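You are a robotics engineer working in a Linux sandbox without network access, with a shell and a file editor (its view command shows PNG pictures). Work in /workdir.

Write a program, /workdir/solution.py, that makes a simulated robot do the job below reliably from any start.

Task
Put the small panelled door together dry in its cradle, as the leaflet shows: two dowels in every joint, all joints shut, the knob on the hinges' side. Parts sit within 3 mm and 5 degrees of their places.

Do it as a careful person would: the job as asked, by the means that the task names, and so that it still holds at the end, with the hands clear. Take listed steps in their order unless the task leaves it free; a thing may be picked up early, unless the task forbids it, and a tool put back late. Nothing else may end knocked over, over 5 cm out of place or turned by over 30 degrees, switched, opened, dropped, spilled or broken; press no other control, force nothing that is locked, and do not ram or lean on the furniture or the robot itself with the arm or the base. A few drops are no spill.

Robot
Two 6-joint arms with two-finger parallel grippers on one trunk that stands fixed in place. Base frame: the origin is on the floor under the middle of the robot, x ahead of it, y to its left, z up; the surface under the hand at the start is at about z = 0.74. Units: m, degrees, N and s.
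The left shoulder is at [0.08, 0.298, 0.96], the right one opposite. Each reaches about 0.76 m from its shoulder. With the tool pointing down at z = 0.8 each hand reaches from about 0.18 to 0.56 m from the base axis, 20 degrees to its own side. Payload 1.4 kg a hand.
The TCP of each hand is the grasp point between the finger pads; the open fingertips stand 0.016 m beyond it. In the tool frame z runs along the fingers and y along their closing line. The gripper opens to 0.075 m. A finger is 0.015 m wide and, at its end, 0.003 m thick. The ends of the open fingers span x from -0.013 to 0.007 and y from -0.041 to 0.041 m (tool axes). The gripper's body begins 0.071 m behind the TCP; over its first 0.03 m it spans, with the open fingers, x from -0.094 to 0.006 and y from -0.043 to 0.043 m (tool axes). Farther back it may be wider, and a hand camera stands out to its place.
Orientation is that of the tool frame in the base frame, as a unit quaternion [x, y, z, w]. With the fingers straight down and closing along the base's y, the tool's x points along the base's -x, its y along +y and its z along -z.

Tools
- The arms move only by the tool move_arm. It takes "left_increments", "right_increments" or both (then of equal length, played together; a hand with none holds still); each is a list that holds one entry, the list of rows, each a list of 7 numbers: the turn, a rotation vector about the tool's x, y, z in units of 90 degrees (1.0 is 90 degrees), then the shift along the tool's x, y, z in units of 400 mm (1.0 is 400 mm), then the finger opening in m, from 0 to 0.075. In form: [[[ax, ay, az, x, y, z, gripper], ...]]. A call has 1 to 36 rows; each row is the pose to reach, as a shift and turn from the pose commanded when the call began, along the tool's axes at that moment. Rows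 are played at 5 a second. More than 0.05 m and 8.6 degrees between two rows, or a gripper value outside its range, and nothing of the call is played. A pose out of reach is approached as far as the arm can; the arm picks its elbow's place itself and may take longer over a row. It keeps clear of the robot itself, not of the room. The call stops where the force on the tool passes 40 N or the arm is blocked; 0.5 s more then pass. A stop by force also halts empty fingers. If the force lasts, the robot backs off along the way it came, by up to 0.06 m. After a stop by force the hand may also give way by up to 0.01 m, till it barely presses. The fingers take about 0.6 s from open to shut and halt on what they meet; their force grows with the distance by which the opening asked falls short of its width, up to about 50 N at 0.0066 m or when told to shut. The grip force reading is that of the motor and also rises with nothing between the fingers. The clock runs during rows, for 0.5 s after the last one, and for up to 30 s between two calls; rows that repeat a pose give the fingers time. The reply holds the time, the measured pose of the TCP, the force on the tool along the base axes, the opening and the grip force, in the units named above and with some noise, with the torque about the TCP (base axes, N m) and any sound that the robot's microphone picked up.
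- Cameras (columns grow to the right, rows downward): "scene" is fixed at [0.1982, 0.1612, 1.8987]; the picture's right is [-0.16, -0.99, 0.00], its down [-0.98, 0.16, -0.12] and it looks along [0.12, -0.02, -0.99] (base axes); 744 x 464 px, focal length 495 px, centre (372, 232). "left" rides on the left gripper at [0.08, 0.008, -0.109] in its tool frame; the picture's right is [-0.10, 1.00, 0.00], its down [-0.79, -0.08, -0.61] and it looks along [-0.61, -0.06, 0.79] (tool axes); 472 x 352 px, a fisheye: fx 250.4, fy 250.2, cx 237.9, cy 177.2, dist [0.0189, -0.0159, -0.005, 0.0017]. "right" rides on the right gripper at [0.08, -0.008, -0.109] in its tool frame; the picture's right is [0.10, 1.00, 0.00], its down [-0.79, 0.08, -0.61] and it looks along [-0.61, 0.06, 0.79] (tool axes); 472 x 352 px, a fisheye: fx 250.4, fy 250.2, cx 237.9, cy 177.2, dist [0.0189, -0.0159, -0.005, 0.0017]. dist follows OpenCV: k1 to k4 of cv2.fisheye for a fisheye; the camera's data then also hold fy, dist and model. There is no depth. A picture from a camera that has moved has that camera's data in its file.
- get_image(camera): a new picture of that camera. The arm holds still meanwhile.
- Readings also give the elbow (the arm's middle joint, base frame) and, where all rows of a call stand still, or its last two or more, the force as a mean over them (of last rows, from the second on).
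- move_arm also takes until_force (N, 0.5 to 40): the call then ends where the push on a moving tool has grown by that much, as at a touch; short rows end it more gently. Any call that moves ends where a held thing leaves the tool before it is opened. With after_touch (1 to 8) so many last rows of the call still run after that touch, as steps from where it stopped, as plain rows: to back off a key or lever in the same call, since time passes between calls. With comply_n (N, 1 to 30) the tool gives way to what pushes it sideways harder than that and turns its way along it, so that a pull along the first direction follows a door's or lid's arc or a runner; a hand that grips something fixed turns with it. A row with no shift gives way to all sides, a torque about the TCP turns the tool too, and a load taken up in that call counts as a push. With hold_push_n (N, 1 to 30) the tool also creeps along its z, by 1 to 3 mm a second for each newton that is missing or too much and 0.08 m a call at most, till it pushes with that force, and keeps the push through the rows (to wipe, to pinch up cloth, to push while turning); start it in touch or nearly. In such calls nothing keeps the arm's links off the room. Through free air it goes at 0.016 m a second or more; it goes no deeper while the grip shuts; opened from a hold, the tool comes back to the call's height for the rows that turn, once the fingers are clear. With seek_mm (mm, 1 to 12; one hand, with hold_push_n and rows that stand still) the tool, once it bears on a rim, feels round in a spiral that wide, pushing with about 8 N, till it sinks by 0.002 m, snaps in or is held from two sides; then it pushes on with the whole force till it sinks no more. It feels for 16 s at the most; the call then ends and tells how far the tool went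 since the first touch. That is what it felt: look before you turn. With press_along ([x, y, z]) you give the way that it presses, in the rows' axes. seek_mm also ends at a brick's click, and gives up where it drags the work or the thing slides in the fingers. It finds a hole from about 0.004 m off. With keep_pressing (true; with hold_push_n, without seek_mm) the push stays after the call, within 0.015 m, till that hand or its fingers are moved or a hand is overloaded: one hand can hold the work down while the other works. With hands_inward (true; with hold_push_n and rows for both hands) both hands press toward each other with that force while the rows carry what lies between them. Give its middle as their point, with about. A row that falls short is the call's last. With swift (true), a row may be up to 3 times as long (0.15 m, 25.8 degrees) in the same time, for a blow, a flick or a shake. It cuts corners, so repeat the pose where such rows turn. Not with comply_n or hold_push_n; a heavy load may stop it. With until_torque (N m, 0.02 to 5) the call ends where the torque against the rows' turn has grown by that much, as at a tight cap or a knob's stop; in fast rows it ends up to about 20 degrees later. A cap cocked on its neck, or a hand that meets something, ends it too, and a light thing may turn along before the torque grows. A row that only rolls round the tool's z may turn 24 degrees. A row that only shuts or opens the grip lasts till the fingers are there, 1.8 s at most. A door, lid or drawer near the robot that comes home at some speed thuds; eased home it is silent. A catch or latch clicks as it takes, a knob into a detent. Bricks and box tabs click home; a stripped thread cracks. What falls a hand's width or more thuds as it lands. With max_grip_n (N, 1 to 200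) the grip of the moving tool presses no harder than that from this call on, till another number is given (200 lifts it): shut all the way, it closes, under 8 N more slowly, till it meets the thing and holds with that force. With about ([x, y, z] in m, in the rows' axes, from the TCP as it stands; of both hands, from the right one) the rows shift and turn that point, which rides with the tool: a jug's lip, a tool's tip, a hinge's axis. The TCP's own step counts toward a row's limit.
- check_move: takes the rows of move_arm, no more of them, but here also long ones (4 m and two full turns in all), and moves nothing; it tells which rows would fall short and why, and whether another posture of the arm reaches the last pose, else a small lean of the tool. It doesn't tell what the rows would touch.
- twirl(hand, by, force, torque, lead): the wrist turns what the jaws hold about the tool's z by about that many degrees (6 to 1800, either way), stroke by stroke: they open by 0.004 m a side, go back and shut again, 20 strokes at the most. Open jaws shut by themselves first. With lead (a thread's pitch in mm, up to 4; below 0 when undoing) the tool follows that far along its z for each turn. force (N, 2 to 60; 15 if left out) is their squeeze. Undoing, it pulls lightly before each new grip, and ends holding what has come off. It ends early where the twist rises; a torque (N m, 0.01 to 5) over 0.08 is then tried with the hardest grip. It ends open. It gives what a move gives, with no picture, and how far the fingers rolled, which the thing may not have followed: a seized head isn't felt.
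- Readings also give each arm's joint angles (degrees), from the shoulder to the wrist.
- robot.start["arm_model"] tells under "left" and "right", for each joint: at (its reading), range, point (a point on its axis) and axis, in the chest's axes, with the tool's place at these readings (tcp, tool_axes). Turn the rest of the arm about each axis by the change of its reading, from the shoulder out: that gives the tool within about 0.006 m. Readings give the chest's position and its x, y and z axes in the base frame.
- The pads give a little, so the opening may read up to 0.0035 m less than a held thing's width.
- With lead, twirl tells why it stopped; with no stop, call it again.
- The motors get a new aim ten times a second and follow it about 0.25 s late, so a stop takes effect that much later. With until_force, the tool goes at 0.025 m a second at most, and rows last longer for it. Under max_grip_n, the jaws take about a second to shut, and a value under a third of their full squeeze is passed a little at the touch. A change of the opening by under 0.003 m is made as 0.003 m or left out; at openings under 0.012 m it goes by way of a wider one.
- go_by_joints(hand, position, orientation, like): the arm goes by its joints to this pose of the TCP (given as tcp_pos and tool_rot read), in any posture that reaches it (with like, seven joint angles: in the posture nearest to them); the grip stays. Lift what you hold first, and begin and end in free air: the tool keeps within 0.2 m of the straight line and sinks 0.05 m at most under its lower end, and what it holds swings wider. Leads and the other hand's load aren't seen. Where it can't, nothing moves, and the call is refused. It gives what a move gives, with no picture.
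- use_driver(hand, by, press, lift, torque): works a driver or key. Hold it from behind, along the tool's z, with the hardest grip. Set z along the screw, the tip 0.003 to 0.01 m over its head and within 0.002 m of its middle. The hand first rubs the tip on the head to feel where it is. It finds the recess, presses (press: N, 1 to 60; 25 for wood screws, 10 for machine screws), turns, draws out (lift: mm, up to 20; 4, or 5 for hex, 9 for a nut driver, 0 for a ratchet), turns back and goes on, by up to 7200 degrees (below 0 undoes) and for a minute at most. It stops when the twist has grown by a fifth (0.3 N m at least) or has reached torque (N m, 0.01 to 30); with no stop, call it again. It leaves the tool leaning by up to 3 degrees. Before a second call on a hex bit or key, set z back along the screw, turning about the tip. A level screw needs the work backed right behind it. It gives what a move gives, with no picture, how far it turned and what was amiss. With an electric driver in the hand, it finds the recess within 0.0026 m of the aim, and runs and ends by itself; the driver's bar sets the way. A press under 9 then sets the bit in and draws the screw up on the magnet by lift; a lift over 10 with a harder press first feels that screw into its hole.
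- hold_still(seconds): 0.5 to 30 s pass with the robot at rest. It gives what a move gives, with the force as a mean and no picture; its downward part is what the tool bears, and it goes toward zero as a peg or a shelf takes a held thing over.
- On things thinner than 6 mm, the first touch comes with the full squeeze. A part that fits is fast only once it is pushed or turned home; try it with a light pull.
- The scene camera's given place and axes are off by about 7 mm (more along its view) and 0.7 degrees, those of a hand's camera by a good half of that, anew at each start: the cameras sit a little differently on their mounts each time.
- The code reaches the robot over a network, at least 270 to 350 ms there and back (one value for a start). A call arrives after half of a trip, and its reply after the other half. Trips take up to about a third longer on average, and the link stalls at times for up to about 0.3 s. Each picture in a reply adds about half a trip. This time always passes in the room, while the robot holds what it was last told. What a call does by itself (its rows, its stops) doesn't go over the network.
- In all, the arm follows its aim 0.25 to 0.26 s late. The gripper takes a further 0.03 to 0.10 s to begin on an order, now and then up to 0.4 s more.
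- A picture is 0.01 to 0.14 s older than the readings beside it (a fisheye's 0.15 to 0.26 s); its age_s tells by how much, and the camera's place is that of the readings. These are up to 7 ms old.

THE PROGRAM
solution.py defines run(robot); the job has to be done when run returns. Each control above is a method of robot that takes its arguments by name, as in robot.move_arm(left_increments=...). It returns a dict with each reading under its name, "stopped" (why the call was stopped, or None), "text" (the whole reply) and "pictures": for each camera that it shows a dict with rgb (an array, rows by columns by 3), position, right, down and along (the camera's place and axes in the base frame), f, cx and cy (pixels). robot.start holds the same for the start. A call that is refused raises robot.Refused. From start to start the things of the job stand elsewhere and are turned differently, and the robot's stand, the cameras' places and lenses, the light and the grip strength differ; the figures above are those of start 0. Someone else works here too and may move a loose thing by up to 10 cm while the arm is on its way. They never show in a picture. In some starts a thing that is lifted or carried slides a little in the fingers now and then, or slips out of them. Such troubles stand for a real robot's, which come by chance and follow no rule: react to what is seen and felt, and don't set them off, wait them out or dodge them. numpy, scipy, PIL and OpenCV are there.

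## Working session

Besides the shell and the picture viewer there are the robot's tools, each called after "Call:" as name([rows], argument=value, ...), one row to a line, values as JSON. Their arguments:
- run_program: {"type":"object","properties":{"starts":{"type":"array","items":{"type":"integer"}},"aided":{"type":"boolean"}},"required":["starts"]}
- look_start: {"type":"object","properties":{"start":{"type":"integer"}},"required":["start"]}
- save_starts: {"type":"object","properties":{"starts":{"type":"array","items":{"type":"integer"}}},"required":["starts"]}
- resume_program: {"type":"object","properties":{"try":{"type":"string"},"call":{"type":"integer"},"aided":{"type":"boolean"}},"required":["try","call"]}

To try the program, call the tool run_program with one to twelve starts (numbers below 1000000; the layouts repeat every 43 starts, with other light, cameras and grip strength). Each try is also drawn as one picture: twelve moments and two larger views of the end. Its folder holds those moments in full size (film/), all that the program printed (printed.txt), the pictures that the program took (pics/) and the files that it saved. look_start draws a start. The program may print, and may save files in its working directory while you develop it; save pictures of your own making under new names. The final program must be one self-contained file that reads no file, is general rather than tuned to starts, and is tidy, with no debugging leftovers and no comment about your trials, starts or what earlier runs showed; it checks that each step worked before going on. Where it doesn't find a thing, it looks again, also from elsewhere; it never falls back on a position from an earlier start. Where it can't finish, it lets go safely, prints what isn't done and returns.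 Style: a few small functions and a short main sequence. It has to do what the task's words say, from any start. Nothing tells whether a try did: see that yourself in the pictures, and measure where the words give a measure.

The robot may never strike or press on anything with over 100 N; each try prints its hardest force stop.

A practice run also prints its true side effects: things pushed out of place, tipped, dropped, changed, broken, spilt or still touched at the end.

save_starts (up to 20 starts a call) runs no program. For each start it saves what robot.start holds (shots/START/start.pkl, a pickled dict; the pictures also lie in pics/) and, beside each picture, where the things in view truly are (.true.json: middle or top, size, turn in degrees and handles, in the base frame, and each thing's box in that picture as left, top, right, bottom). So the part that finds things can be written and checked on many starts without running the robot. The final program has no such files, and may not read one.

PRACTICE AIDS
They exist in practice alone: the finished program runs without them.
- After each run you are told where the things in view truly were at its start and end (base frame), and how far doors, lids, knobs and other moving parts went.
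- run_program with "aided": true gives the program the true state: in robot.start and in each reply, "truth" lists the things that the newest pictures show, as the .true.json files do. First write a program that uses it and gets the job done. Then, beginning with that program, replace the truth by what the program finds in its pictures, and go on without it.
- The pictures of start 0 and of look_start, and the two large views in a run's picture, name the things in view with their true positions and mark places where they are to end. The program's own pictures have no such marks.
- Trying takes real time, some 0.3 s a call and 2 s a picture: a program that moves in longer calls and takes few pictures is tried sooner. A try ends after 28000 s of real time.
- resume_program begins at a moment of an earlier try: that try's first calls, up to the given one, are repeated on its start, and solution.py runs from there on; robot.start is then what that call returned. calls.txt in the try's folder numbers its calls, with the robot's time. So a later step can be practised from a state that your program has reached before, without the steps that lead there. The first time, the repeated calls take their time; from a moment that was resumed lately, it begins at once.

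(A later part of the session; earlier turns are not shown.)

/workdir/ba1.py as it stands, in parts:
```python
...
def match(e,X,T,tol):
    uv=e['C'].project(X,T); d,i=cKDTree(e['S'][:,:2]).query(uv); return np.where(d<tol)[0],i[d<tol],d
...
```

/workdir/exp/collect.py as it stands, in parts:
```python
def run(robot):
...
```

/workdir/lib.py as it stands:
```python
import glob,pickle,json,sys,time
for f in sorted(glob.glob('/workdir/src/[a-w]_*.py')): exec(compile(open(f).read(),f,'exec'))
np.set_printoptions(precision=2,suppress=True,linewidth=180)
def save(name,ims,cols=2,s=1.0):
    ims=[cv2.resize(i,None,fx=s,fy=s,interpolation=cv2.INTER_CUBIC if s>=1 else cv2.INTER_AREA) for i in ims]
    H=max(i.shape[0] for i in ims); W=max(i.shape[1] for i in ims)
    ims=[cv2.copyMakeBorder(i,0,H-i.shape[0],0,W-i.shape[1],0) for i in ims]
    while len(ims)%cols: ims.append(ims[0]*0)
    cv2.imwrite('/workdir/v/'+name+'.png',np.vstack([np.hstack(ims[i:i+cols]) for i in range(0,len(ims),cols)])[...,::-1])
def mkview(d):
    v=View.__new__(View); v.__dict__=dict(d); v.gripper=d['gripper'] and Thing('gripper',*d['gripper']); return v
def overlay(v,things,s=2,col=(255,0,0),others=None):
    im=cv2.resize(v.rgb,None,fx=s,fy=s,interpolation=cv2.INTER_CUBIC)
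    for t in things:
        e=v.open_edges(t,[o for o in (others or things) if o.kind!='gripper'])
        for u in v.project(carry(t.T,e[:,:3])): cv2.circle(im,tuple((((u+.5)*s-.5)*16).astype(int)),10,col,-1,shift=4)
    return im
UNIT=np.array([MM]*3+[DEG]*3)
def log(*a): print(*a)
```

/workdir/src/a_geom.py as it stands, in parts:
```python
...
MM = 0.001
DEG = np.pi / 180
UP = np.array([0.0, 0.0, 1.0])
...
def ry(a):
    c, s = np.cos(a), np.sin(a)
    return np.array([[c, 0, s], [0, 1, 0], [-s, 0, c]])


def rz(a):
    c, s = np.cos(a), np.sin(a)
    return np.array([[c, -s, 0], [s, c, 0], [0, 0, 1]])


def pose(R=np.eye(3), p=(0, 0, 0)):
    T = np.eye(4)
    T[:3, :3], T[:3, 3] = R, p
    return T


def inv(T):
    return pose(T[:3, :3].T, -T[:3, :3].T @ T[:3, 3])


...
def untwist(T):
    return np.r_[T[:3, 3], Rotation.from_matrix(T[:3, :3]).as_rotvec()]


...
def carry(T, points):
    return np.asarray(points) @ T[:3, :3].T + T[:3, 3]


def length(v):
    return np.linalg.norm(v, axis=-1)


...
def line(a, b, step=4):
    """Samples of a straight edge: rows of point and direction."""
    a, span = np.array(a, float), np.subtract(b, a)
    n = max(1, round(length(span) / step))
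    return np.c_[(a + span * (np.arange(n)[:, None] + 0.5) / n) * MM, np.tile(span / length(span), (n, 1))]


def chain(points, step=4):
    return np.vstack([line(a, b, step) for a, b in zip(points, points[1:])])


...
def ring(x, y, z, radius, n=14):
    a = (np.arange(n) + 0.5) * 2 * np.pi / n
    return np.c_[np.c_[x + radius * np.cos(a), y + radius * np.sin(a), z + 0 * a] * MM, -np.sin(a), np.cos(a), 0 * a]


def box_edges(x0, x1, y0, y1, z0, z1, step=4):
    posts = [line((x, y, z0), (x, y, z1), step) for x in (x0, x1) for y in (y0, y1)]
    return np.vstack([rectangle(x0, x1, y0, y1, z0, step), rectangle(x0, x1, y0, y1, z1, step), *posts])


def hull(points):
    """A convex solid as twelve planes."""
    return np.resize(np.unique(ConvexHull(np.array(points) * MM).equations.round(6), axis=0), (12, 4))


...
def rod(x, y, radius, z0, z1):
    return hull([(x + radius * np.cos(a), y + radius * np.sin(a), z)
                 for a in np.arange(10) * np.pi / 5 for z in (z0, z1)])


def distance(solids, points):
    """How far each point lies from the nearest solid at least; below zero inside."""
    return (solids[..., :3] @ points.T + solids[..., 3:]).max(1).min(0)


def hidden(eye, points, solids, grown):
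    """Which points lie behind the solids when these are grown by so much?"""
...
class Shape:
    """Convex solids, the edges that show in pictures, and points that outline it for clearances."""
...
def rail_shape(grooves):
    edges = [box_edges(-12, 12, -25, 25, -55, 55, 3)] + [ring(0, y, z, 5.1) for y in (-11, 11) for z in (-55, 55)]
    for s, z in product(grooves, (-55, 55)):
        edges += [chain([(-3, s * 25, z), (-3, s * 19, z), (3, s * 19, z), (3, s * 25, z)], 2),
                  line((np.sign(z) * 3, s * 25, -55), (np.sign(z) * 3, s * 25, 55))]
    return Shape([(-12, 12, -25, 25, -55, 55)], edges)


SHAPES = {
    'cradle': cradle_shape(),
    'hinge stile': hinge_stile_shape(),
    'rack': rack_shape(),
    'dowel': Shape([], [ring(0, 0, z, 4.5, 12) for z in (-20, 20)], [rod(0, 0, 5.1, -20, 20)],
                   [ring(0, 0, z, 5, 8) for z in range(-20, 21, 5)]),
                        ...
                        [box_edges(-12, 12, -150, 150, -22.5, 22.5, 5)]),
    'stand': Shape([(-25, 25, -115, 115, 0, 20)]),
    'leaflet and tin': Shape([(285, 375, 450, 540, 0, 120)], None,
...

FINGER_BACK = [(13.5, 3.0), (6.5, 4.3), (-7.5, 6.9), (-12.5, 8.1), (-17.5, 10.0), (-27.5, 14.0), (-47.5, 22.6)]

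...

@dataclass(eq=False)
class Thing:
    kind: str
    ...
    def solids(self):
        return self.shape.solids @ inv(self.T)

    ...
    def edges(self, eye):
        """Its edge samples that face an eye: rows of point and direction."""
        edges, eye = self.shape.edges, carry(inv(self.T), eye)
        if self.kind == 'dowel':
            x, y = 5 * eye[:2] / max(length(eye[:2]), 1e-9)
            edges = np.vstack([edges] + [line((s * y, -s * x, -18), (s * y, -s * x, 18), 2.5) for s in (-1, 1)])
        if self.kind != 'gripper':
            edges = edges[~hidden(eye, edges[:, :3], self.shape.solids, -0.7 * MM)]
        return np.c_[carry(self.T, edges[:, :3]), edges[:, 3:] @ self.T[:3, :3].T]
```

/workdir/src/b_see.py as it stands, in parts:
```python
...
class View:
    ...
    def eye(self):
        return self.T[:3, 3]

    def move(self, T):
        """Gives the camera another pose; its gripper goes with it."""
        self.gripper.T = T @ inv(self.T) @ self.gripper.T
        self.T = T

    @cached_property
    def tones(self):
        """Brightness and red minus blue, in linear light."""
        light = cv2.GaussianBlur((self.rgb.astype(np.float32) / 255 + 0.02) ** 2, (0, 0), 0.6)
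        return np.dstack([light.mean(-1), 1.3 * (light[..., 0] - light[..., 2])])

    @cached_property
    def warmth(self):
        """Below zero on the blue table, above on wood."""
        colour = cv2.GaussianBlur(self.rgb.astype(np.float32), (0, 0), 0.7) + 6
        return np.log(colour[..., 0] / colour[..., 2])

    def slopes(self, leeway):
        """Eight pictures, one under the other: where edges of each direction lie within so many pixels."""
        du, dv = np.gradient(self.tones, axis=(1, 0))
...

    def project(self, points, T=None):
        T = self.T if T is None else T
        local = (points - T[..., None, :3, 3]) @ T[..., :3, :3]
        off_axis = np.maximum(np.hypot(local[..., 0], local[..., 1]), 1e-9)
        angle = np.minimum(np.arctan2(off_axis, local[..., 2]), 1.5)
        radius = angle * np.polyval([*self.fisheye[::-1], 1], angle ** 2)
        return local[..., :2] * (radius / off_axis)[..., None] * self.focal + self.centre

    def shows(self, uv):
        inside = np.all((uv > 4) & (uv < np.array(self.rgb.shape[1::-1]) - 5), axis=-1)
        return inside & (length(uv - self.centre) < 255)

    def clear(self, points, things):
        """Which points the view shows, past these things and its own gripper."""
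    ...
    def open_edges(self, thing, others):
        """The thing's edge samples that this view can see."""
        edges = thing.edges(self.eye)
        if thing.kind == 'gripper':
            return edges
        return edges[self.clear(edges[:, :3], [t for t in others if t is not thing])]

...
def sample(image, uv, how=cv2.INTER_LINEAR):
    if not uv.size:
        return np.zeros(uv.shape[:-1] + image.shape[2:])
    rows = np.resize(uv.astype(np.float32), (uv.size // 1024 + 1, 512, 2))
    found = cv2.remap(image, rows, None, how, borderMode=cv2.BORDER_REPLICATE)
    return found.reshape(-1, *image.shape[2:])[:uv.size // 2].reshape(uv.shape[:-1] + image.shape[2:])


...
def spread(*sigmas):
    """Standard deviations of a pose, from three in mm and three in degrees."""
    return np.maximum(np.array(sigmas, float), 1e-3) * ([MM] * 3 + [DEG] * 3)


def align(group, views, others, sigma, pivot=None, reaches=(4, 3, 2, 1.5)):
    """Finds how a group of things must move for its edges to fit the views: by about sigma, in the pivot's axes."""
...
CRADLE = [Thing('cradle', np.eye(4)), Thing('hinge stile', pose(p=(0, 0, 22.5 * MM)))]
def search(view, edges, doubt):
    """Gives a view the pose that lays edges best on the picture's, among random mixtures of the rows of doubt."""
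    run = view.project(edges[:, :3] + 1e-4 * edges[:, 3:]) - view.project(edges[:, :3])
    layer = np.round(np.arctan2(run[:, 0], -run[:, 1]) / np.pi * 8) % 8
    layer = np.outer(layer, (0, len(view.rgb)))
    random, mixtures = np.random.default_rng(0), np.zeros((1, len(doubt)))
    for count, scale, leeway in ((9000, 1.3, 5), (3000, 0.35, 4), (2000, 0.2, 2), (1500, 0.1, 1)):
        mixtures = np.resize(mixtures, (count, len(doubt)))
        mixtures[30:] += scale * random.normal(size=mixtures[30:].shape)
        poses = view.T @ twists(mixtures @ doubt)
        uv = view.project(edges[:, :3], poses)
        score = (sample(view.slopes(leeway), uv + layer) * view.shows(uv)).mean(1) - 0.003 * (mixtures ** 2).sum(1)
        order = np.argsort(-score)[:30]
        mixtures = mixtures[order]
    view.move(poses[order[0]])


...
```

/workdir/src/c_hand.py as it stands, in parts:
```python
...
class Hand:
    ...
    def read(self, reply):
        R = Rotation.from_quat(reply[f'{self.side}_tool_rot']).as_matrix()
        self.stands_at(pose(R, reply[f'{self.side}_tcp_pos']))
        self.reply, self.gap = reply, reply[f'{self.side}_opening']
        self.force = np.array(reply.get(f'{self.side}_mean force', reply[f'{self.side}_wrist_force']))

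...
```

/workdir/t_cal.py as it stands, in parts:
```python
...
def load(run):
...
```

```bash
cd /workdir; export OMP_NUM_THREADS=1; cat > t2.py <<'E'
from lib import *
CELL=2.5*MM; CORNER=np.array([-255,-605,3])*MM
def carve(views):
    shape=(250,483,50)
    cells=np.indices(shape,np.int16).reshape(3,-1).T
    seen=np.zeros(len(cells),np.int8)
    for v in views:
        table=np.array(list(product(range(-240,170,20),range(-590,590,20),[0])))*MM
        table=table[v.clear(table,[])]
        w=sample(v.warmth,v.project(table)); level=np.percentile(w,30)
        blue=cv2.erode((v.warmth<level+0.14).astype(np.uint8),np.ones((2,2)))
        idx=np.flatnonzero(seen<2)
        for part in np.array_split(idx,len(idx)//300000+1):
            uv=v.project((cells[part]*CELL+CORNER).astype(np.float32))
            seen[part]+=sample(blue,uv,cv2.INTER_NEAREST)*v.shows(uv)
        print('%.2f'%level,end=' ')
    return (seen<2).reshape(shape)
ims=[]
for st in sys.argv[1:]:
    S=pickle.load(open(f'runs/019_start{st}/cal.pkl','rb')); V=[mkview(d) for d in S['views']]
    t=time.time(); g=carve(V); print(time.time()-t)
    im=np.dstack([g[...,4],g[...,14],g[...,35]]).astype(np.uint8)*255
    ims.append(im[::-1,::-1].copy())
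save('m',ims,2,1.5)
E
python3 t2.py 12 23 2 42
```

```text
-0.34 -0.35 -0.35 -0.34 -0.33 -0.33 -0.34 -0.32 -0.33 -0.34 -0.33 -0.33 -0.28 -0.29 -0.28 -0.27 -0.28 -0.27 -0.28 -0.29 -0.28 -0.28 -0.28 8.069103717803955
-0.43 -0.43 -0.43 -0.43 -0.42 -0.43 -0.42 -0.42 -0.42 -0.43 -0.42 -0.43 -0.31 -0.31 -0.31 -0.31 -0.31 -0.31 -0.31 -0.31 -0.31 -0.31 -0.31 7.7398459911346436
-0.28 -0.28 -0.28 -0.28 -0.27 -0.29 -0.28 -0.29 -0.28 -0.29 -0.29 -0.30 -0.24 -0.23 -0.23 -0.24 -0.25 -0.24 -0.24 -0.24 -0.25 -0.24 -0.25 7.196265697479248
-0.37 -0.36 -0.36 -0.36 -0.35 -0.37 -0.36 -0.37 -0.37 -0.37 -0.37 -0.38 -0.33 -0.33 -0.32 -0.33 -0.34 -0.32 -0.33 -0.33 -0.34 -0.34 -0.34 7.738036394119263
```

View /workdir/v/m.png

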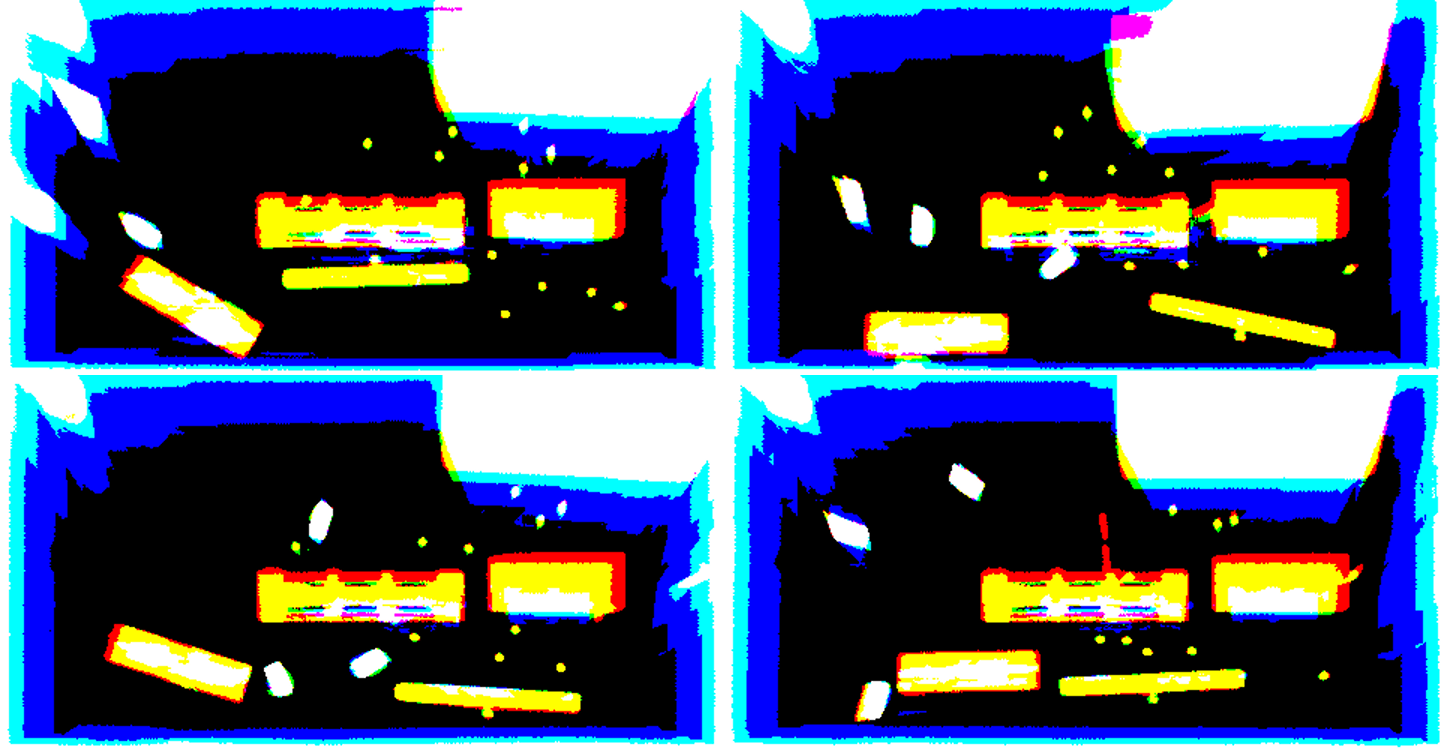

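```bash
cd /workdir; export OMP_NUM_THREADS=1; cat > t3.py <<'E'
from lib import *
def truth(st):
    return json.load(open(f'shots/{st}/pics/000_scene.true.json'))['things']
if __name__=='__main__':
  print(truth(23)[0]); print(truth(23)[4])
  S=pickle.load(open('runs/019_start23/cal.pkl','rb')); V=[mkview(d) for d in S['views']]
  ims=[]
  for k in (3,7,8,10,11):
    v=V[k]; u=v.project(np.array([[-.175,.36,.05]]))[0].astype(int); 
    im=cv2.copyMakeBorder(v.rgb,100,100,100,100,0)[u[1]:u[1]+200,u[0]-20:u[0]+220]; ims.append(im)
  v=V[19]; u=v.project(np.array([[-.17,-.26,.02]]))[0].astype(int); ims.append(cv2.resize(cv2.copyMakeBorder(v.rgb,100,100,100,100,0)[u[1]+50:u[1]+150,u[0]+40:u[0]+160],None,fx=2,fy=2,interpolation=cv2.INTER_CUBIC))
  save('m',ims,3,2)
E
python3 t3.py
```

```text
{'name': 'knob stile', 'centre': [0.319, -0.141, 0.762], 'size': [0.3, 0.046, 0.045], 'yaw': -102.0, 'tilt': 0, 'foot_top_z': [0.74, 0.785], 'box': [391, 217, 432, 243]}
{'name': 'plywood door panel', 'centre': [0.31, 0.426, 0.806], 'size': [0.086, 0.005, 0.12], 'yaw': -91.0, 'tilt': 0, 'foot_top_z': [0.746, 0.866], 'box': [161, 214, 218, 228]}Traceback (most recent call last):
  File "/workdir/t3.py", line 12, in <module>
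    save('m',ims,3,2)
    ~~~~^^^^^^^^^^^^^
  File "/workdir/lib.py", line 5, in save
    ims=[cv2.resize(i,None,fx=s,fy=s,interpolation=cv2.INTER_CUBIC if s>=1 else cv2.INTER_AREA) for i in ims]
         ~~~~~~~~~~^^^^^^^^^^^^^^^^^^^^^^^^^^^^^^^^^^^^^^^^^^^^^^^^^^^^^^^^^^^^^^^^^^^^^^^^^^^^
cv2.error: OpenCV(4.12.0) /io/opencv/modules/imgproc/src/resize.cpp:4208: error: (-215:Assertion failed) !ssize.empty() in function 'resize'
```

View /workdir/v/m.png

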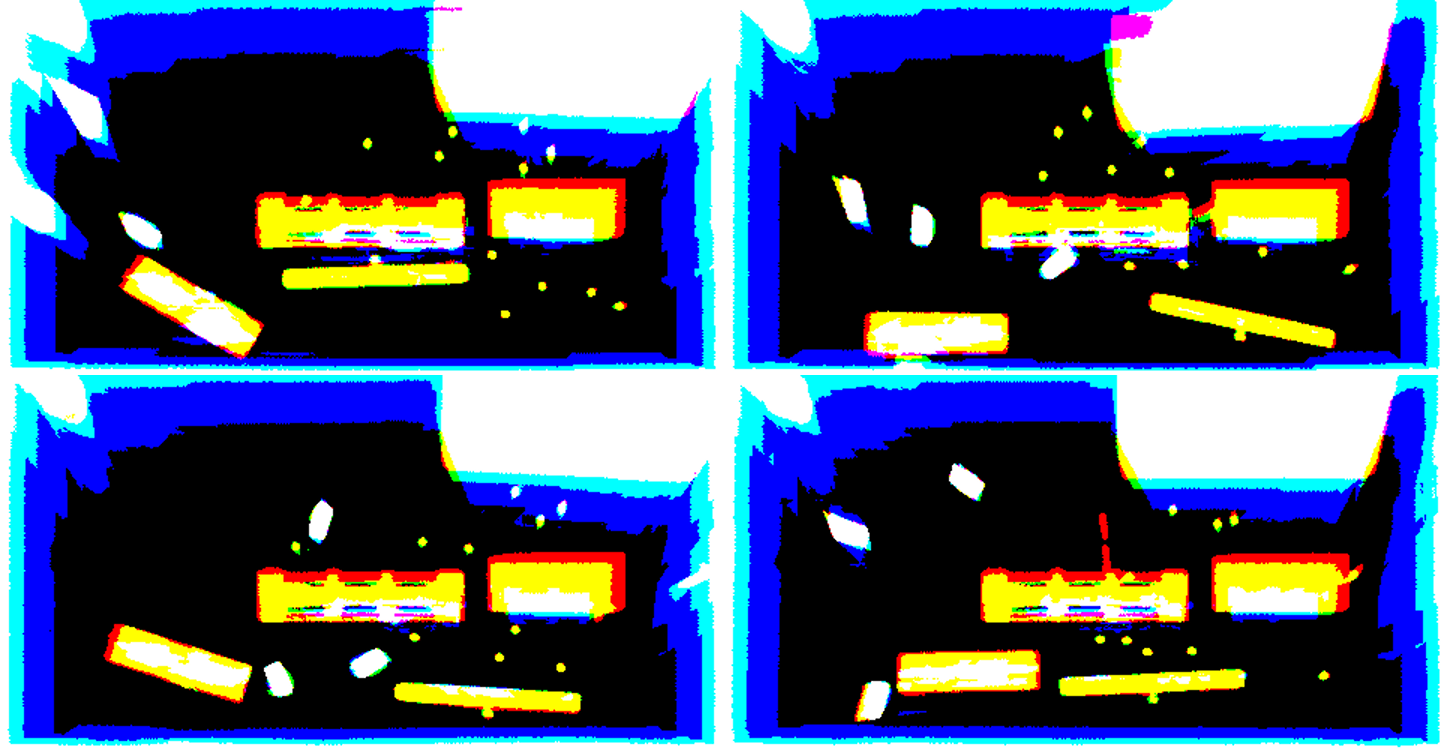

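```bash
cd /workdir; export OMP_NUM_THREADS=1; cat >> lib.py <<'E'
def cut(v,point,r=60,s=3,things=(),others=None):
    u=v.project(np.array([point]))[0]
    if not v.shows(u): return None
    M=np.array([[s,0,(r-u[0])*s],[0,s,(r-u[1])*s]],float)
    im=cv2.warpAffine(v.rgb,M,(2*r*s,2*r*s),flags=cv2.INTER_CUBIC)
    for t in things:
        for p in v.project(v.open_edges(t,[o for o in (others or things) if o.kind!='gripper'])[:,:3]): cv2.circle(im,tuple(((M@[*p,1])*16).astype(int)),10,(0,255,0),-1,shift=4)
    return im
def truth(st):
    return json.load(open(f'/workdir/shots/{st}/pics/000_scene.true.json'))['things']
def views_of(st):
    return [mkview(d) for d in pickle.load(open(f'/workdir/runs/019_start{st}/cal.pkl','rb'))['views']]
E
cat > t3.py <<'E'
from lib import *
V=views_of(23)
SHAPES['stand']=Shape([(-30,30,-120,120,-14,14)])
off=np.array([.485,.115,.74])
st=Thing('stand',pose(rz(-1*DEG),np.array([.311,.486,.754])-off))
for k in range(3):
    f=align([st],V,[],spread(10,10,.1,0,0,3),reaches=(8,6,4,3,2)); st.T=f.move@st.T
print(st.at,f.support)
best=[]
for w,l,h in [(w,120,28) for w in range(26,34)]+[(30,l,28) for l in range(116,126)]+[(30,120,h) for h in range(25,32)]:
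    SHAPES['stand']=Shape([(-w,w,-l,l,-14,h-14)]); print((w,l,h),'%.2f'%align([st],V,[],spread(3,3,.1,0,0,1)).support,end=' ')
SHAPES['stand']=Shape([(-30,30,-120,120,-14,14)])
ims=[c for v in V[:12] if (c:=cut(v,st.at+.03*UP,90,2,[st])) is not None][:4]
ims+=[c for v in V[12:] if (c:=cut(v,np.array([.30,-.137,.762])-off,30,6)) is not None][:4]
save('m',ims,4,1)
E
python3 t3.py
```

```text
[-0.18  0.37  0.01] 0.2695213471939836
(26, 120, 28) 0.22 (27, 120, 28) 0.22 (28, 120, 28) 0.22 (29, 120, 28) 0.26 (30, 120, 28) 0.27 (31, 120, 28) 0.23 (32, 120, 28) 0.22 (33, 120, 28) 0.22 (30, 116, 28) 0.27 (30, 117, 28) 0.27 (30, 118, 28) 0.27 (30, 119, 28) 0.27 (30, 120, 28) 0.27 (30, 121, 28) 0.26 (30, 122, 28) 0.26 (30, 123, 28) 0.27 (30, 124, 28) 0.27 (30, 125, 28) 0.27 (30, 120, 25) 0.23 (30, 120, 26) 0.27 (30, 120, 27) 0.27 (30, 120, 28) 0.27 (30, 120, 29) 0.26 (30, 120, 30) 0.25 (30, 120, 31) 0.25 
```

View /workdir/v/m.png

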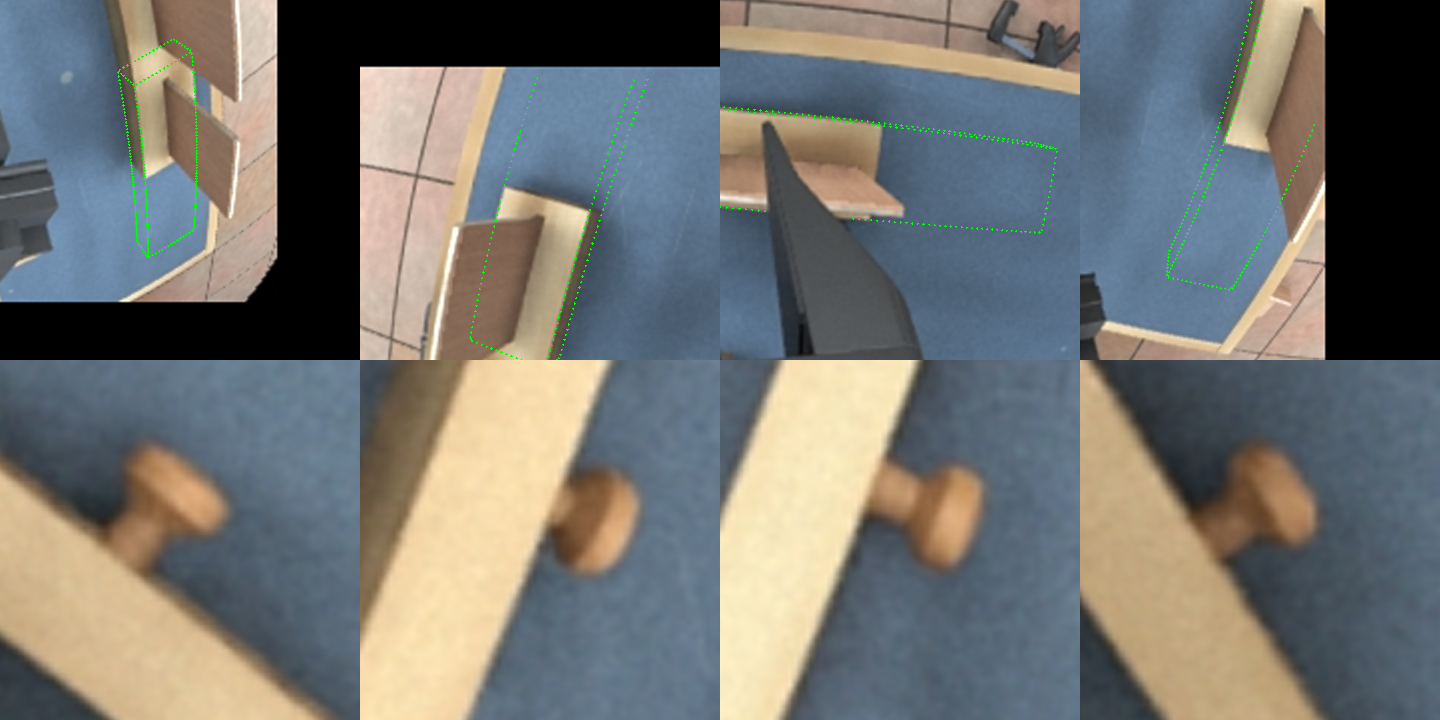

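```bash
cd /workdir; export OMP_NUM_THREADS=1; cat > t3.py <<'E'
from lib import *
V=views_of(23)
SHAPES['stand']=Shape([(-30,30,-120,120,-14,14)])
off=np.array([.485,.115,.74])
st=Thing('stand',pose(rz(-1*DEG),np.array([.309,.366,.754])-off))
P=[Thing('panel',st.T@pose(p=(0,s*.06,.052))) for s in (-1,1)]
for k in range(3):
    f=align([st]+P,V,[st]+P,spread(10,10,.1,0,0,3),reaches=(8,6,4,3,2))
    for t in [st]+P: t.T=f.move@t.T
print(st.at/MM,f.support)
for p in P:
    f=align([p],V,[st]+P,spread(3,3,3,2,2,2)); print(untwist(inv(st.T)@f.move@p.T)/UNIT,f.support); p.T=f.move@p.T
for w,l,h in [(w,120,28) for w in range(28,33)]+[(30,l,28) for l in range(112,126)]+[(30,120,h) for h in range(25,32)]:
    SHAPES['stand']=Shape([(-w,w,-l,l,-14,h-14)]); print((w,l,h),'%.2f'%align([st],V,P,spread(3,3,.1,0,0,1)).support,end=' ')
SHAPES['stand']=Shape([(-30,30,-120,120,-14,14)])
ims=[c for v in V[:12] if (c:=cut(v,st.at+.03*UP,110,2,[st]+P)) is not None][1:4]
save('m',ims,3,1)
E
python3 t3.py
```

```text
[-186.43  246.3    14.07] 0.5926345040387399
[  0.03 -60.03  52.88  -0.69  -0.69  -0.09] 0.6097072219078653
[-0.02 59.86 53.76 -0.22  0.32 -0.08] 0.6950640997395443
(28, 120, 28) 0.58 (29, 120, 28) 0.62 (30, 120, 28) 0.74 (31, 120, 28) 0.60 (32, 120, 28) 0.57 (30, 112, 28) 0.76 (30, 113, 28) 0.77 (30, 114, 28) 0.78 (30, 115, 28) 0.78 (30, 116, 28) 0.76 (30, 117, 28) 0.75 (30, 118, 28) 0.75 (30, 119, 28) 0.74 (30, 120, 28) 0.74 (30, 121, 28) 0.74 (30, 122, 28) 0.73 (30, 123, 28) 0.59 (30, 124, 28) 0.57 (30, 125, 28) 0.57 (30, 120, 25) 0.64 (30, 120, 26) 0.71 (30, 120, 27) 0.75 (30, 120, 28) 0.74 (30, 120, 29) 0.72 (30, 120, 30) 0.67 (30, 120, 31) 0.60 
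```

View /workdir/v/m.png

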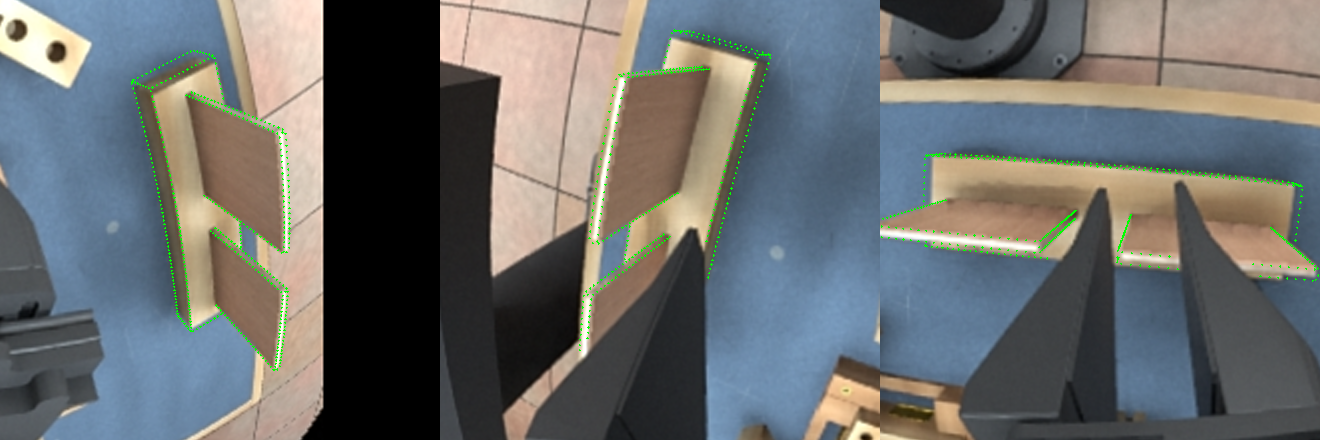

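```bash
cd /workdir; export OMP_NUM_THREADS=1; sed -i "s/'stand': Shape(\[(-25, 25, -115, 115, 0, 20)\]),/'stand': Shape([(-30, 30, -115, 115, -14, 14)], [box_edges(-30, 30, -115, 115, -14, 14, 6)]),/" src/a_geom.py; cat > t3.py <<'E'
from lib import *
for st in (0,2,3,16,21,23,31,32,42,26,12):
    V=views_of(st); out=[]
    for VV in (V[:11],V[-11:]):
        def stat(pts,q=50):
            pts=np.array(pts)*MM; w=[];b=[]
            for v in VV:
                c=v.clear(pts,CRADLE); w+=list(sample(v.warmth,v.project(pts[c]))); b+=list(sample(v.rgb,v.project(pts[c])).max(-1))
            return '%5.2f/%3d'%(np.percentile(w,q),np.median(b)) if w else '   -  '
        out+=[stat(list(product(range(-240,170,20),range(-590,590,20),[0])),30),stat([(20,y,22) for y in range(-420,-230,10)]),stat([(8,y,45) for y in range(-100,100,10)]),stat(list(product(range(280,380,10),range(-400,-200,10),[0])),50),'|']
    print(st,*out)
E
python3 t3.py
```

```text
0 -0.32/137  0.17/231  0.41/212  0.13/184 | -0.30/155  0.19/254  0.39/254  0.40/178 |
2 -0.28/157  0.12/255  0.34/252  0.24/207 | -0.24/140  0.26/237  0.43/240  0.29/183 |
3 -0.26/139  0.29/254  0.49/253  0.19/204 | -0.31/139  0.28/246  0.46/240  0.25/177 |
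16 -0.24/120  0.33/248  0.54/225  0.25/170 | -0.22/116  0.38/227  0.56/217  0.56/127 |
21 -0.16/143  0.20/255  0.44/255  0.37/225 | -0.26/137  0.30/239  0.46/244  0.31/160 |
23 -0.43/162  0.13/252  0.35/236  0.00/236 | -0.31/142  0.26/244  0.45/234  0.42/161 |
31 -0.18/117  0.39/246  0.60/237  0.22/177 | -0.32/132  0.28/229  0.47/236  0.09/200 |
32 -0.34/141  0.22/246  0.41/236  0.21/171 | -0.39/146  0.20/238  0.38/239  0.20/153 |
42 -0.37/136  0.20/231  0.39/224  0.16/167 | -0.33/137  0.28/231  0.44/249  0.42/134 |
26 -0.34/140  0.23/243  0.43/234  0.15/186 | -0.29/142  0.27/253  0.47/237  0.26/189 |
12 -0.34/103  0.26/186  0.48/173  0.13/146 | -0.28/110  0.33/201  0.52/210  0.30/141 |
```

```bash
cd /workdir; export OMP_NUM_THREADS=1; cat > t3.py <<'E'
from lib import *
def sheet(p):
    x,y,a,w,l,lean,z0=p
    top=(l*np.sin(lean*DEG),z0+l*np.cos(lean*DEG))
    c=np.array([(0,-w,z0),(0,w,z0),(top[0],w,top[1]),(top[0],-w,top[1]),(0,-w,z0)])
    c=c@rz(a*DEG).T+(x,y,0)
    t=(np.arange(16)+.5)/16
    return np.vstack([np.c_[(c[k]+np.outer(t,c[k+1]-c[k]))*MM,np.tile((c[k+1]-c[k])/length(c[k+1]-c[k]),(16,1))] for k in range(4)])
def rate(E,V,maps):
    s=0;n=0
    for v,m in zip(V,maps):
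        uv=v.project(E[...,:3]); run=v.project(E[...,:3]+1e-4*E[...,3:])-uv
        layer=np.round(np.arctan2(run[...,0],-run[...,1])/np.pi*8)%8
        ok=v.shows(uv); uv[...,1]+=layer*352
        s=s+(sample(m,uv)*ok).sum(-1); n=n+ok.sum(-1)
    return s/(n+100)
rng=np.random.default_rng(0); ims=[]
for st,g in ((12,(177,-330)),(23,(150,-300)),(2,(195,-360)),(42,(190,-290))):
    V=views_of(st); P=np.array([[*g,0,200,290,25,0.]]); sig=np.array([15,25,6,20,30,8,0])
    for lee,sc in ((7,1),(7,.4),(5,.3),(4,.2),(3,.1),(2,.06),(1,.03),(1,.02)):
        maps=[v.slopes(lee) for v in V]
        P=np.resize(P,(1500,7)); P[20:]+=sc*sig*rng.normal(size=(1480,7))
        s=rate(np.array([sheet(p) for p in P]),V,maps); P=P[np.argsort(-s)[:20]]
    print(st,P[0],s.max())
    v=V[-6]; im=v.rgb.copy()
    for u in v.project(sheet(P[0])[:,:3]): cv2.circle(im,tuple(u.astype(int)),2,(255,0,0),-1)
    ims.append(im)
save('m',ims,4,.75)
E
python3 t3.py
```

```text
12 [ 190.88 -340.66   -0.65  212.04  304.08   28.49    0.  ] 0.3871149320576145
23 [ 167.25 -269.06    2.8   210.91  305.02   28.51    0.  ] 0.4226372910052498
2 [ 213.16 -350.69   -2.11  212.1   304.21   27.96    0.  ] 0.4132379261674921
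42 [ 207.23 -273.61    0.59  211.24  304.88   28.46    0.  ] 0.45693750605570743
```

View /workdir/v/m.png

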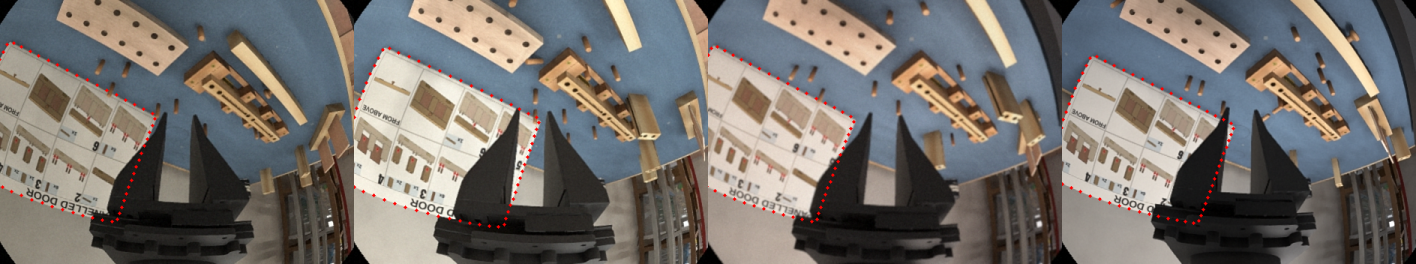

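```bash
cd /workdir; export OMP_NUM_THREADS=1; python3 - <<'E'
a=open('src/a_geom.py').read()
i=a.index("    'dowel': Shape("); j=a.index("FINGER_BACK =")
a=a[:i]+'''    'dowel': Shape([], [ring(0, 0, z, 4.5, 12) for z in (-20, 20)] + [line((0, y, -18), (0, y, 18), 2.5) for y in (-5, 5)],
                   [rod(0, 0, 5.1, -20, 20)], [ring(0, 0, z, 5, 8) for z in range(-20, 21, 5)]),
    'rail': rail_shape([]),
    'end rail': rail_shape([1]),
    'middle rail': rail_shape([-1, 1]),
    'panel': Shape([(-2.5, 2.5, -43, 43, -60, 60)]),
    'knob stile': Shape([(-12, 12, -150, 150, -22.5, 22.5), (-34, -12, -11, 11, -11, 11)],
                        [box_edges(-12, 12, -150, 150, -22.5, 22.5, 5)]),
    'stand': Shape([(-30, 30, -115, 115, -14, 14)], [box_edges(-30, 30, -115, 115, -14, 14, 6)]),
    'leaflet': Shape([], [chain(LEAFLET + LEAFLET[:1], 15)], [hull(LEAFLET + [(260, y, -10) for y in (-212, 212)])],
                     [chain(LEAFLET + LEAFLET[:1], 8)]),
    'tin': Shape([(-45, 45, -45, 45, -60, 60)]),
}

'''+a[j:]
a=a.replace("SHAPES = {","LEAFLET = [(-10, -211.5, -10), (-10, 211.5, -10), (135, 211.5, 258), (135, -211.5, 258)]\nSHAPES = {")
i=a.index("        edges, eye = self.shape.edges"); j=a.index("        if self.kind != 'gripper':\n            edges = edges[~hidden")
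a=a[:i]+'''        edges, T = self.shape.edges, facing(self.kind, self.T, eye)
        if self.kind != 'gripper':
            edges = edges[~hidden(carry(inv(T), eye), edges[:, :3], self.shape.solids, -0.7 * MM)]
        return np.c_[carry(T, edges[:, :3]), edges[:, 3:] @ T[:3, :3].T]
'''
a=a.replace('''@dataclass(eq=False)
class Thing''','''def facing(kind, poses, eye):
    """The poses, those of dowels turned about their axes so that x points towards the eye."""
    if kind == 'dowel':
        poses, side = poses.copy(), np.cross(poses[..., :3, 2], eye - poses[..., :3, 3])
        poses[..., :3, 1] = side / length(side)[..., None]
        poses[..., :3, 0] = np.cross(poses[..., :3, 1], poses[..., :3, 2])
    return poses


@dataclass(eq=False)
class Thing''')
a=a.replace('''    return np.asarray(points) @ T[:3, :3].T + T[:3, 3]
''','''    """Points moved by a pose, or by each of many."""
    points = np.asarray(points)
    return points @ np.swapaxes(T[..., :3, :3], -1, -2) + (T[:, None, :3, 3] if T.ndim > 2 else T[:3, 3])
''')
a=a.replace("    return (solids[..., :3] @ points.T + solids[..., 3:]).max(1).min(0)","    return np.min([(planes[:, :3] @ points.T + planes[:, 3:]).max(0) for planes in solids], axis=0)")
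open('src/a_geom.py','w').write(a)
b=open('src/b_see.py').read()
b=b.replace('''    @cached_property
    def warmth(self):
        """Below zero on the blue table, above on wood."""
        colour = cv2.GaussianBlur(self.rgb.astype(np.float32), (0, 0), 0.7) + 6
        return np.log(colour[..., 0] / colour[..., 2])
''','''    @cached_property
    def blue(self):
        """One where the blue table shows."""
        colour = cv2.GaussianBlur(self.rgb.astype(np.float32), (0, 0), 0.7) + 6
        warmth = np.log(colour[..., 0] / colour[..., 2])
        return cv2.erode((warmth < min(np.percentile(warmth, 8) + 0.16, -0.05)).astype(np.uint8), np.ones((2, 2)))
''')
b=b.replace('''    def project(self''','''    def match(self, points, ahead, leeway):
        """How well edges of the picture run through these pixels towards those ahead of them."""
        run = ahead - points
        layer = np.round(np.arctan2(run[..., 0], -run[..., 1]) / np.pi * 8) % 8
        return sample(self.slopes(leeway), points + layer[..., None] * (0, len(self.rgb))) * self.shows(points)

    def project(self''')
i=b.index("    run = view.project(edges"); j=b.index("    random, mixtures")
b=b[:i]+"    run = view.project(edges[:, :3] + 1e-4 * edges[:, 3:]) - view.project(edges[:, :3])\n"+b[j:]
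b=b.replace("score = (sample(view.slopes(leeway), uv + layer) * view.shows(uv)).mean(1) -","score = view.match(uv, run, leeway).mean(1) -")
b=b.replace('''    def match(self, points, ahead, leeway):
        """How well edges of the picture run through these pixels towards those ahead of them."""
        run = ahead - points
''','''    def match(self, uv, run, leeway):
        """How well edges of the picture run through these pixels in these directions."""
''').replace("points + layer[..., None] * (0, len(self.rgb))) * self.shows(points)","uv + layer[..., None] * (0, len(self.rgb))) * self.shows(uv)")
open('src/b_see.py','w').write(b)
E
cat > src/e_find.py <<'E'


# ---------------------------------------------------------------- finding things

class Space:
    """The cells above the table through which the views don't see its blue, and that no known thing fills."""
    CELL, CORNER, SIZE = 2.5 * MM, np.array([-252.5, -602.5, 5]) * MM, (230, 481, 24)

    def __init__(self, views):
        self.cells = np.indices(self.SIZE, np.int16).reshape(3, -1).T
        votes = np.zeros(len(self.cells), np.uint8)
        for view in views:
            for part in np.array_split(np.arange(len(votes)), 10):
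                uv = view.project(self.centres(part))
                votes[part] += sample(view.blue, uv, cv2.INTER_NEAREST) * view.shows(uv)
            self.cells, votes = self.cells[votes < 2], votes[votes < 2]

    def centres(self, which=slice(None)):
        return self.cells[which] * self.CELL + self.CORNER

    def explain(self, thing):
        self.cells = self.cells[distance(thing.solids(), self.centres()) > 1.5 * MM]

    def guesses(self, kind, rests, count):
        """Of poses with these rotations and heights, those that the cells fill best and surround least."""
        shape, filled = SHAPES[kind], np.zeros(self.SIZE, bool)
        filled[tuple(self.cells.T)] = True
        probes = np.random.default_rng(0).uniform(shape.points.min(0) - 0.01, shape.points.max(0) + 0.01, (20000, 3))
        depth = distance(shape.solids, probes)
        core, halo = probes[(depth < -2.5 * MM) & (depth > -0.01)], probes[(depth > 4 * MM) & (depth < 9 * MM)]
        layers = {z: self.cells[self.cells[:, 2] == round((min(z, 0.045) - self.CORNER[2]) / self.CELL)] for _, z in rests}
        rows = []
        for k, (R, z) in enumerate(rests):
            cells = layers[z] if kind == 'dowel' else layers[z][~(layers[z][:, :2] % 2).any(1)]

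            def share(points, n):
                points = points @ R.T + (z - self.CORNER[2]) * UP
                points = points[(points[:, 2] > 0) & (points[:, 2] < (0.055 if kind == 'dowel' else 0.02))][:n]
                index = cells[:, None] * (1, 1, 0) + np.round(points / self.CELL).astype(int)
                return filled.flat[np.ravel_multi_index(np.moveaxis(index, -1, 0), self.SIZE, 'clip')].mean(1)
            full = share(core, 12 if kind == 'dowel' else 40)
            cells, full = cells[full > 0.6], full[full > 0.6]
            places = cells[:, :2] * self.CELL + self.CORNER[:2]
            rows.append(np.c_[1.5 * full - share(halo, 40), np.full(len(cells), k), places, np.full(len(cells), z)])
        rows = np.vstack(rows)
        rows = rows[np.argsort(-rows[:, 0])[:count]]
        poses = np.array([pose(R) for R, _ in rests])[rows[:, 1].astype(int)]
        poses[:, :3, 3] = rows[:, 2:]
        return poses


def rate(kind, poses, views):
    """How well a shape's edges match the views at each of many poses."""
    edges = SHAPES[kind].edges[::3 if kind == 'dowel' else len(SHAPES[kind].edges) // 60]
    total, count = 0, 2 * len(edges)
    for view in views:
        turned = facing(kind, poses, view.eye)
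        uv = view.project(carry(turned, edges[:, :3]))
        run = view.project(carry(turned, edges[:, :3] + 1e-4 * edges[:, 3:])) - uv
        total, count = total + view.match(uv, run, 2 if kind == 'dowel' else 3).sum(1), count + view.shows(uv).sum(1)
    return total / count


def refine(thing, views, others, sigma, reaches=(4, 3, 2, 1.5)):
    """Moves a thing to where the views show it, by about sigma in the bench's axes."""
    fit = align([thing], views, others, sigma, pose(p=thing.at), reaches)
    thing.T = fit.move @ thing.T
    return fit


def find(kind, rests, count, views, space, known):
    """Up to so many things of a kind that are not known yet; they are added to the known ones."""
    found = []
    poses = space.guesses(kind, rests, 6000 if kind == 'dowel' else 1200)
    poses = poses[np.argsort(-rate(kind, poses, views))]
    freedom = spread(5, 5, 5, 10, 10, 0) if kind == 'dowel' else spread(6, 6, 0, 0, 0, 6)
    for _ in range(count + 8):
        if len(found) == count or not len(poses):
            break
        thing = Thing(kind, poses[0])
        refine(thing, views, known, freedom, (4, 3) if kind == 'dowel' else (7, 5, 4))
        fit = refine(thing, views, known, freedom, (3, 2, 1.5))
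        inside = np.mean(distance(np.concatenate([t.solids() for t in known if t.kind != 'rack']), thing.points()) < -MM)
        good = fit.support > 0.42 and fit.samples > 100 and inside < 0.1
        log('   ', kind, thing.at / MM, 'tilt %.0f' % (np.arccos(abs(thing.T[2, 2]).clip(0, 1)) / DEG), round(fit.support, 2), fit.samples, round(inside, 2), good)  # DEV
        if good:
            found.append(thing)
            known.append(thing)
            space.explain(thing)
            poses = poses[distance(thing.solids(), poses[:, :3, 3]) > 4 * MM]
        else:
            poses = poses[length(poses[:, :3, 3] - poses[0, :3, 3]) > 6 * MM]
    return found


def resting(kind, yaws, R=np.eye(3)):
    """Rotations and heights of a shape that rests on the table."""
    return [(rz(yaw * DEG) @ R, -(SHAPES[kind].points @ R[2]).min()) for yaw in yaws]
E
cat > t4.py <<'E'
from lib import *
import lib
if len(sys.argv)>2: lib.log=lambda *a:None
for st in sys.argv[1:]:
    V=views_of(st); t=time.time(); known=[*CRADLE,Thing('tin',pose(p=(.33,.495,.06)))]
    sp=Space(V)
    for k in known: sp.explain(k)
    print('space',time.time()-t,len(sp.cells))
    for kind,yaws,n in (('leaflet',range(-20,21,2),1),('rack',range(0,180,3),1),('knob stile',range(0,360,2),1),('stand',range(0,180,3),1),('rail',range(0,180,10),3)):
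        f=find(kind,resting(kind,yaws),n,V,sp,known); print(kind,len(f),'%.1f'%(time.time()-t))
        if kind=='stand' and f:
            for s in (-1,1):
                p=Thing('panel',f[0].T@pose(p=(0,s*.06,.052))); print(refine(p,V,known,spread(2,2,1,1,1,1)).support); known.append(p); sp.explain(p)
    f=find('dowel',[(np.eye(3),z*MM) for z in (20,25,30,42)],12,V,sp,known); print(len(f),'%.1f'%(time.time()-t))
    if len(f)<12:
        rests=[(rz(y*DEG)@ry(a*DEG),z*MM) for a,zs in ((90,(5,)),(70,(12,20,28)),(50,(15,22,30)),(25,(20,28))) for z in zs for y in range(0,360 if a<90 else 180,15 if a>30 else 40)]
        f+=find('dowel',rests,12-len(f),V,sp,known); print(len(f),'%.1f'%(time.time()-t))
E
python3 t4.py 23
```

```text
space 3.476431369781494 767977
    leaflet [ 180.35 -269.45   10.  ] tilt 0 0.61 589 0.0 True
leaflet 1 5.3
    rack [  20.04 -325.22   11.  ] tilt 0 0.87 2058 0.0 True
rack 1 7.0
    knob stile [-165.65 -263.79   22.5 ] tilt 0 0.86 1956 0.0 True
knob stile 1 9.5
    stand [-186.41  246.51   14.  ] tilt 0 0.72 1096 0.0 True
stand 1 11.2
0.6195510232765185
0.6839205251666569
    rail [-70.22  44.09  55.  ] tilt 0 0.85 2240 0.0 True
    rail [-10.72 271.94  55.  ] tilt 0 0.75 2007 0.0 True
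    rail [ 31.29 383.16  55.  ] tilt 0 0.72 1424 0.0 True
rail 3 13.1
    dowel [ -80.09 -443.06   20.77] tilt 2 0.71 480 0.0 True
    dowel [ 85.74 -45.65  20.93] tilt 1 0.89 628 0.0 True
    dowel [-74.77 -75.4   20.83] tilt 0 0.83 553 0.0 True
    dowel [ -72.3  -164.42   21.3 ] tilt 0 0.77 519 0.0 True
    dowel [  81.19 -141.52   21.06] tilt 1 0.85 582 0.0 True
    dowel [134.65 -95.75  20.96] tilt 1 0.85 569 0.0 True
    dowel [149.22  43.66  21.04] tilt 2 0.9 464 0.0 True
    dowel [ -51.29 -297.53   20.8 ] tilt 2 0.73 400 0.0 True
    dowel [180.98  -4.61  21.14] tilt 2 0.88 493 0.0 True
    dowel [75.7  69.49 21.09] tilt 1 0.87 388 0.0 True
    dowel [-35.82 273.93  35.84] tilt 6 0.32 244 0.44 False
    dowel [-41.57 267.87  43.31] tilt 7 0.27 467 0.0 False
    dowel [ -79.75 -443.51   20.07] tilt 3 0.71 122 0.0 True
    dowel [ -79.75 -443.51   20.07] tilt 3 0.71 122 0.0 True
12 15.7
```

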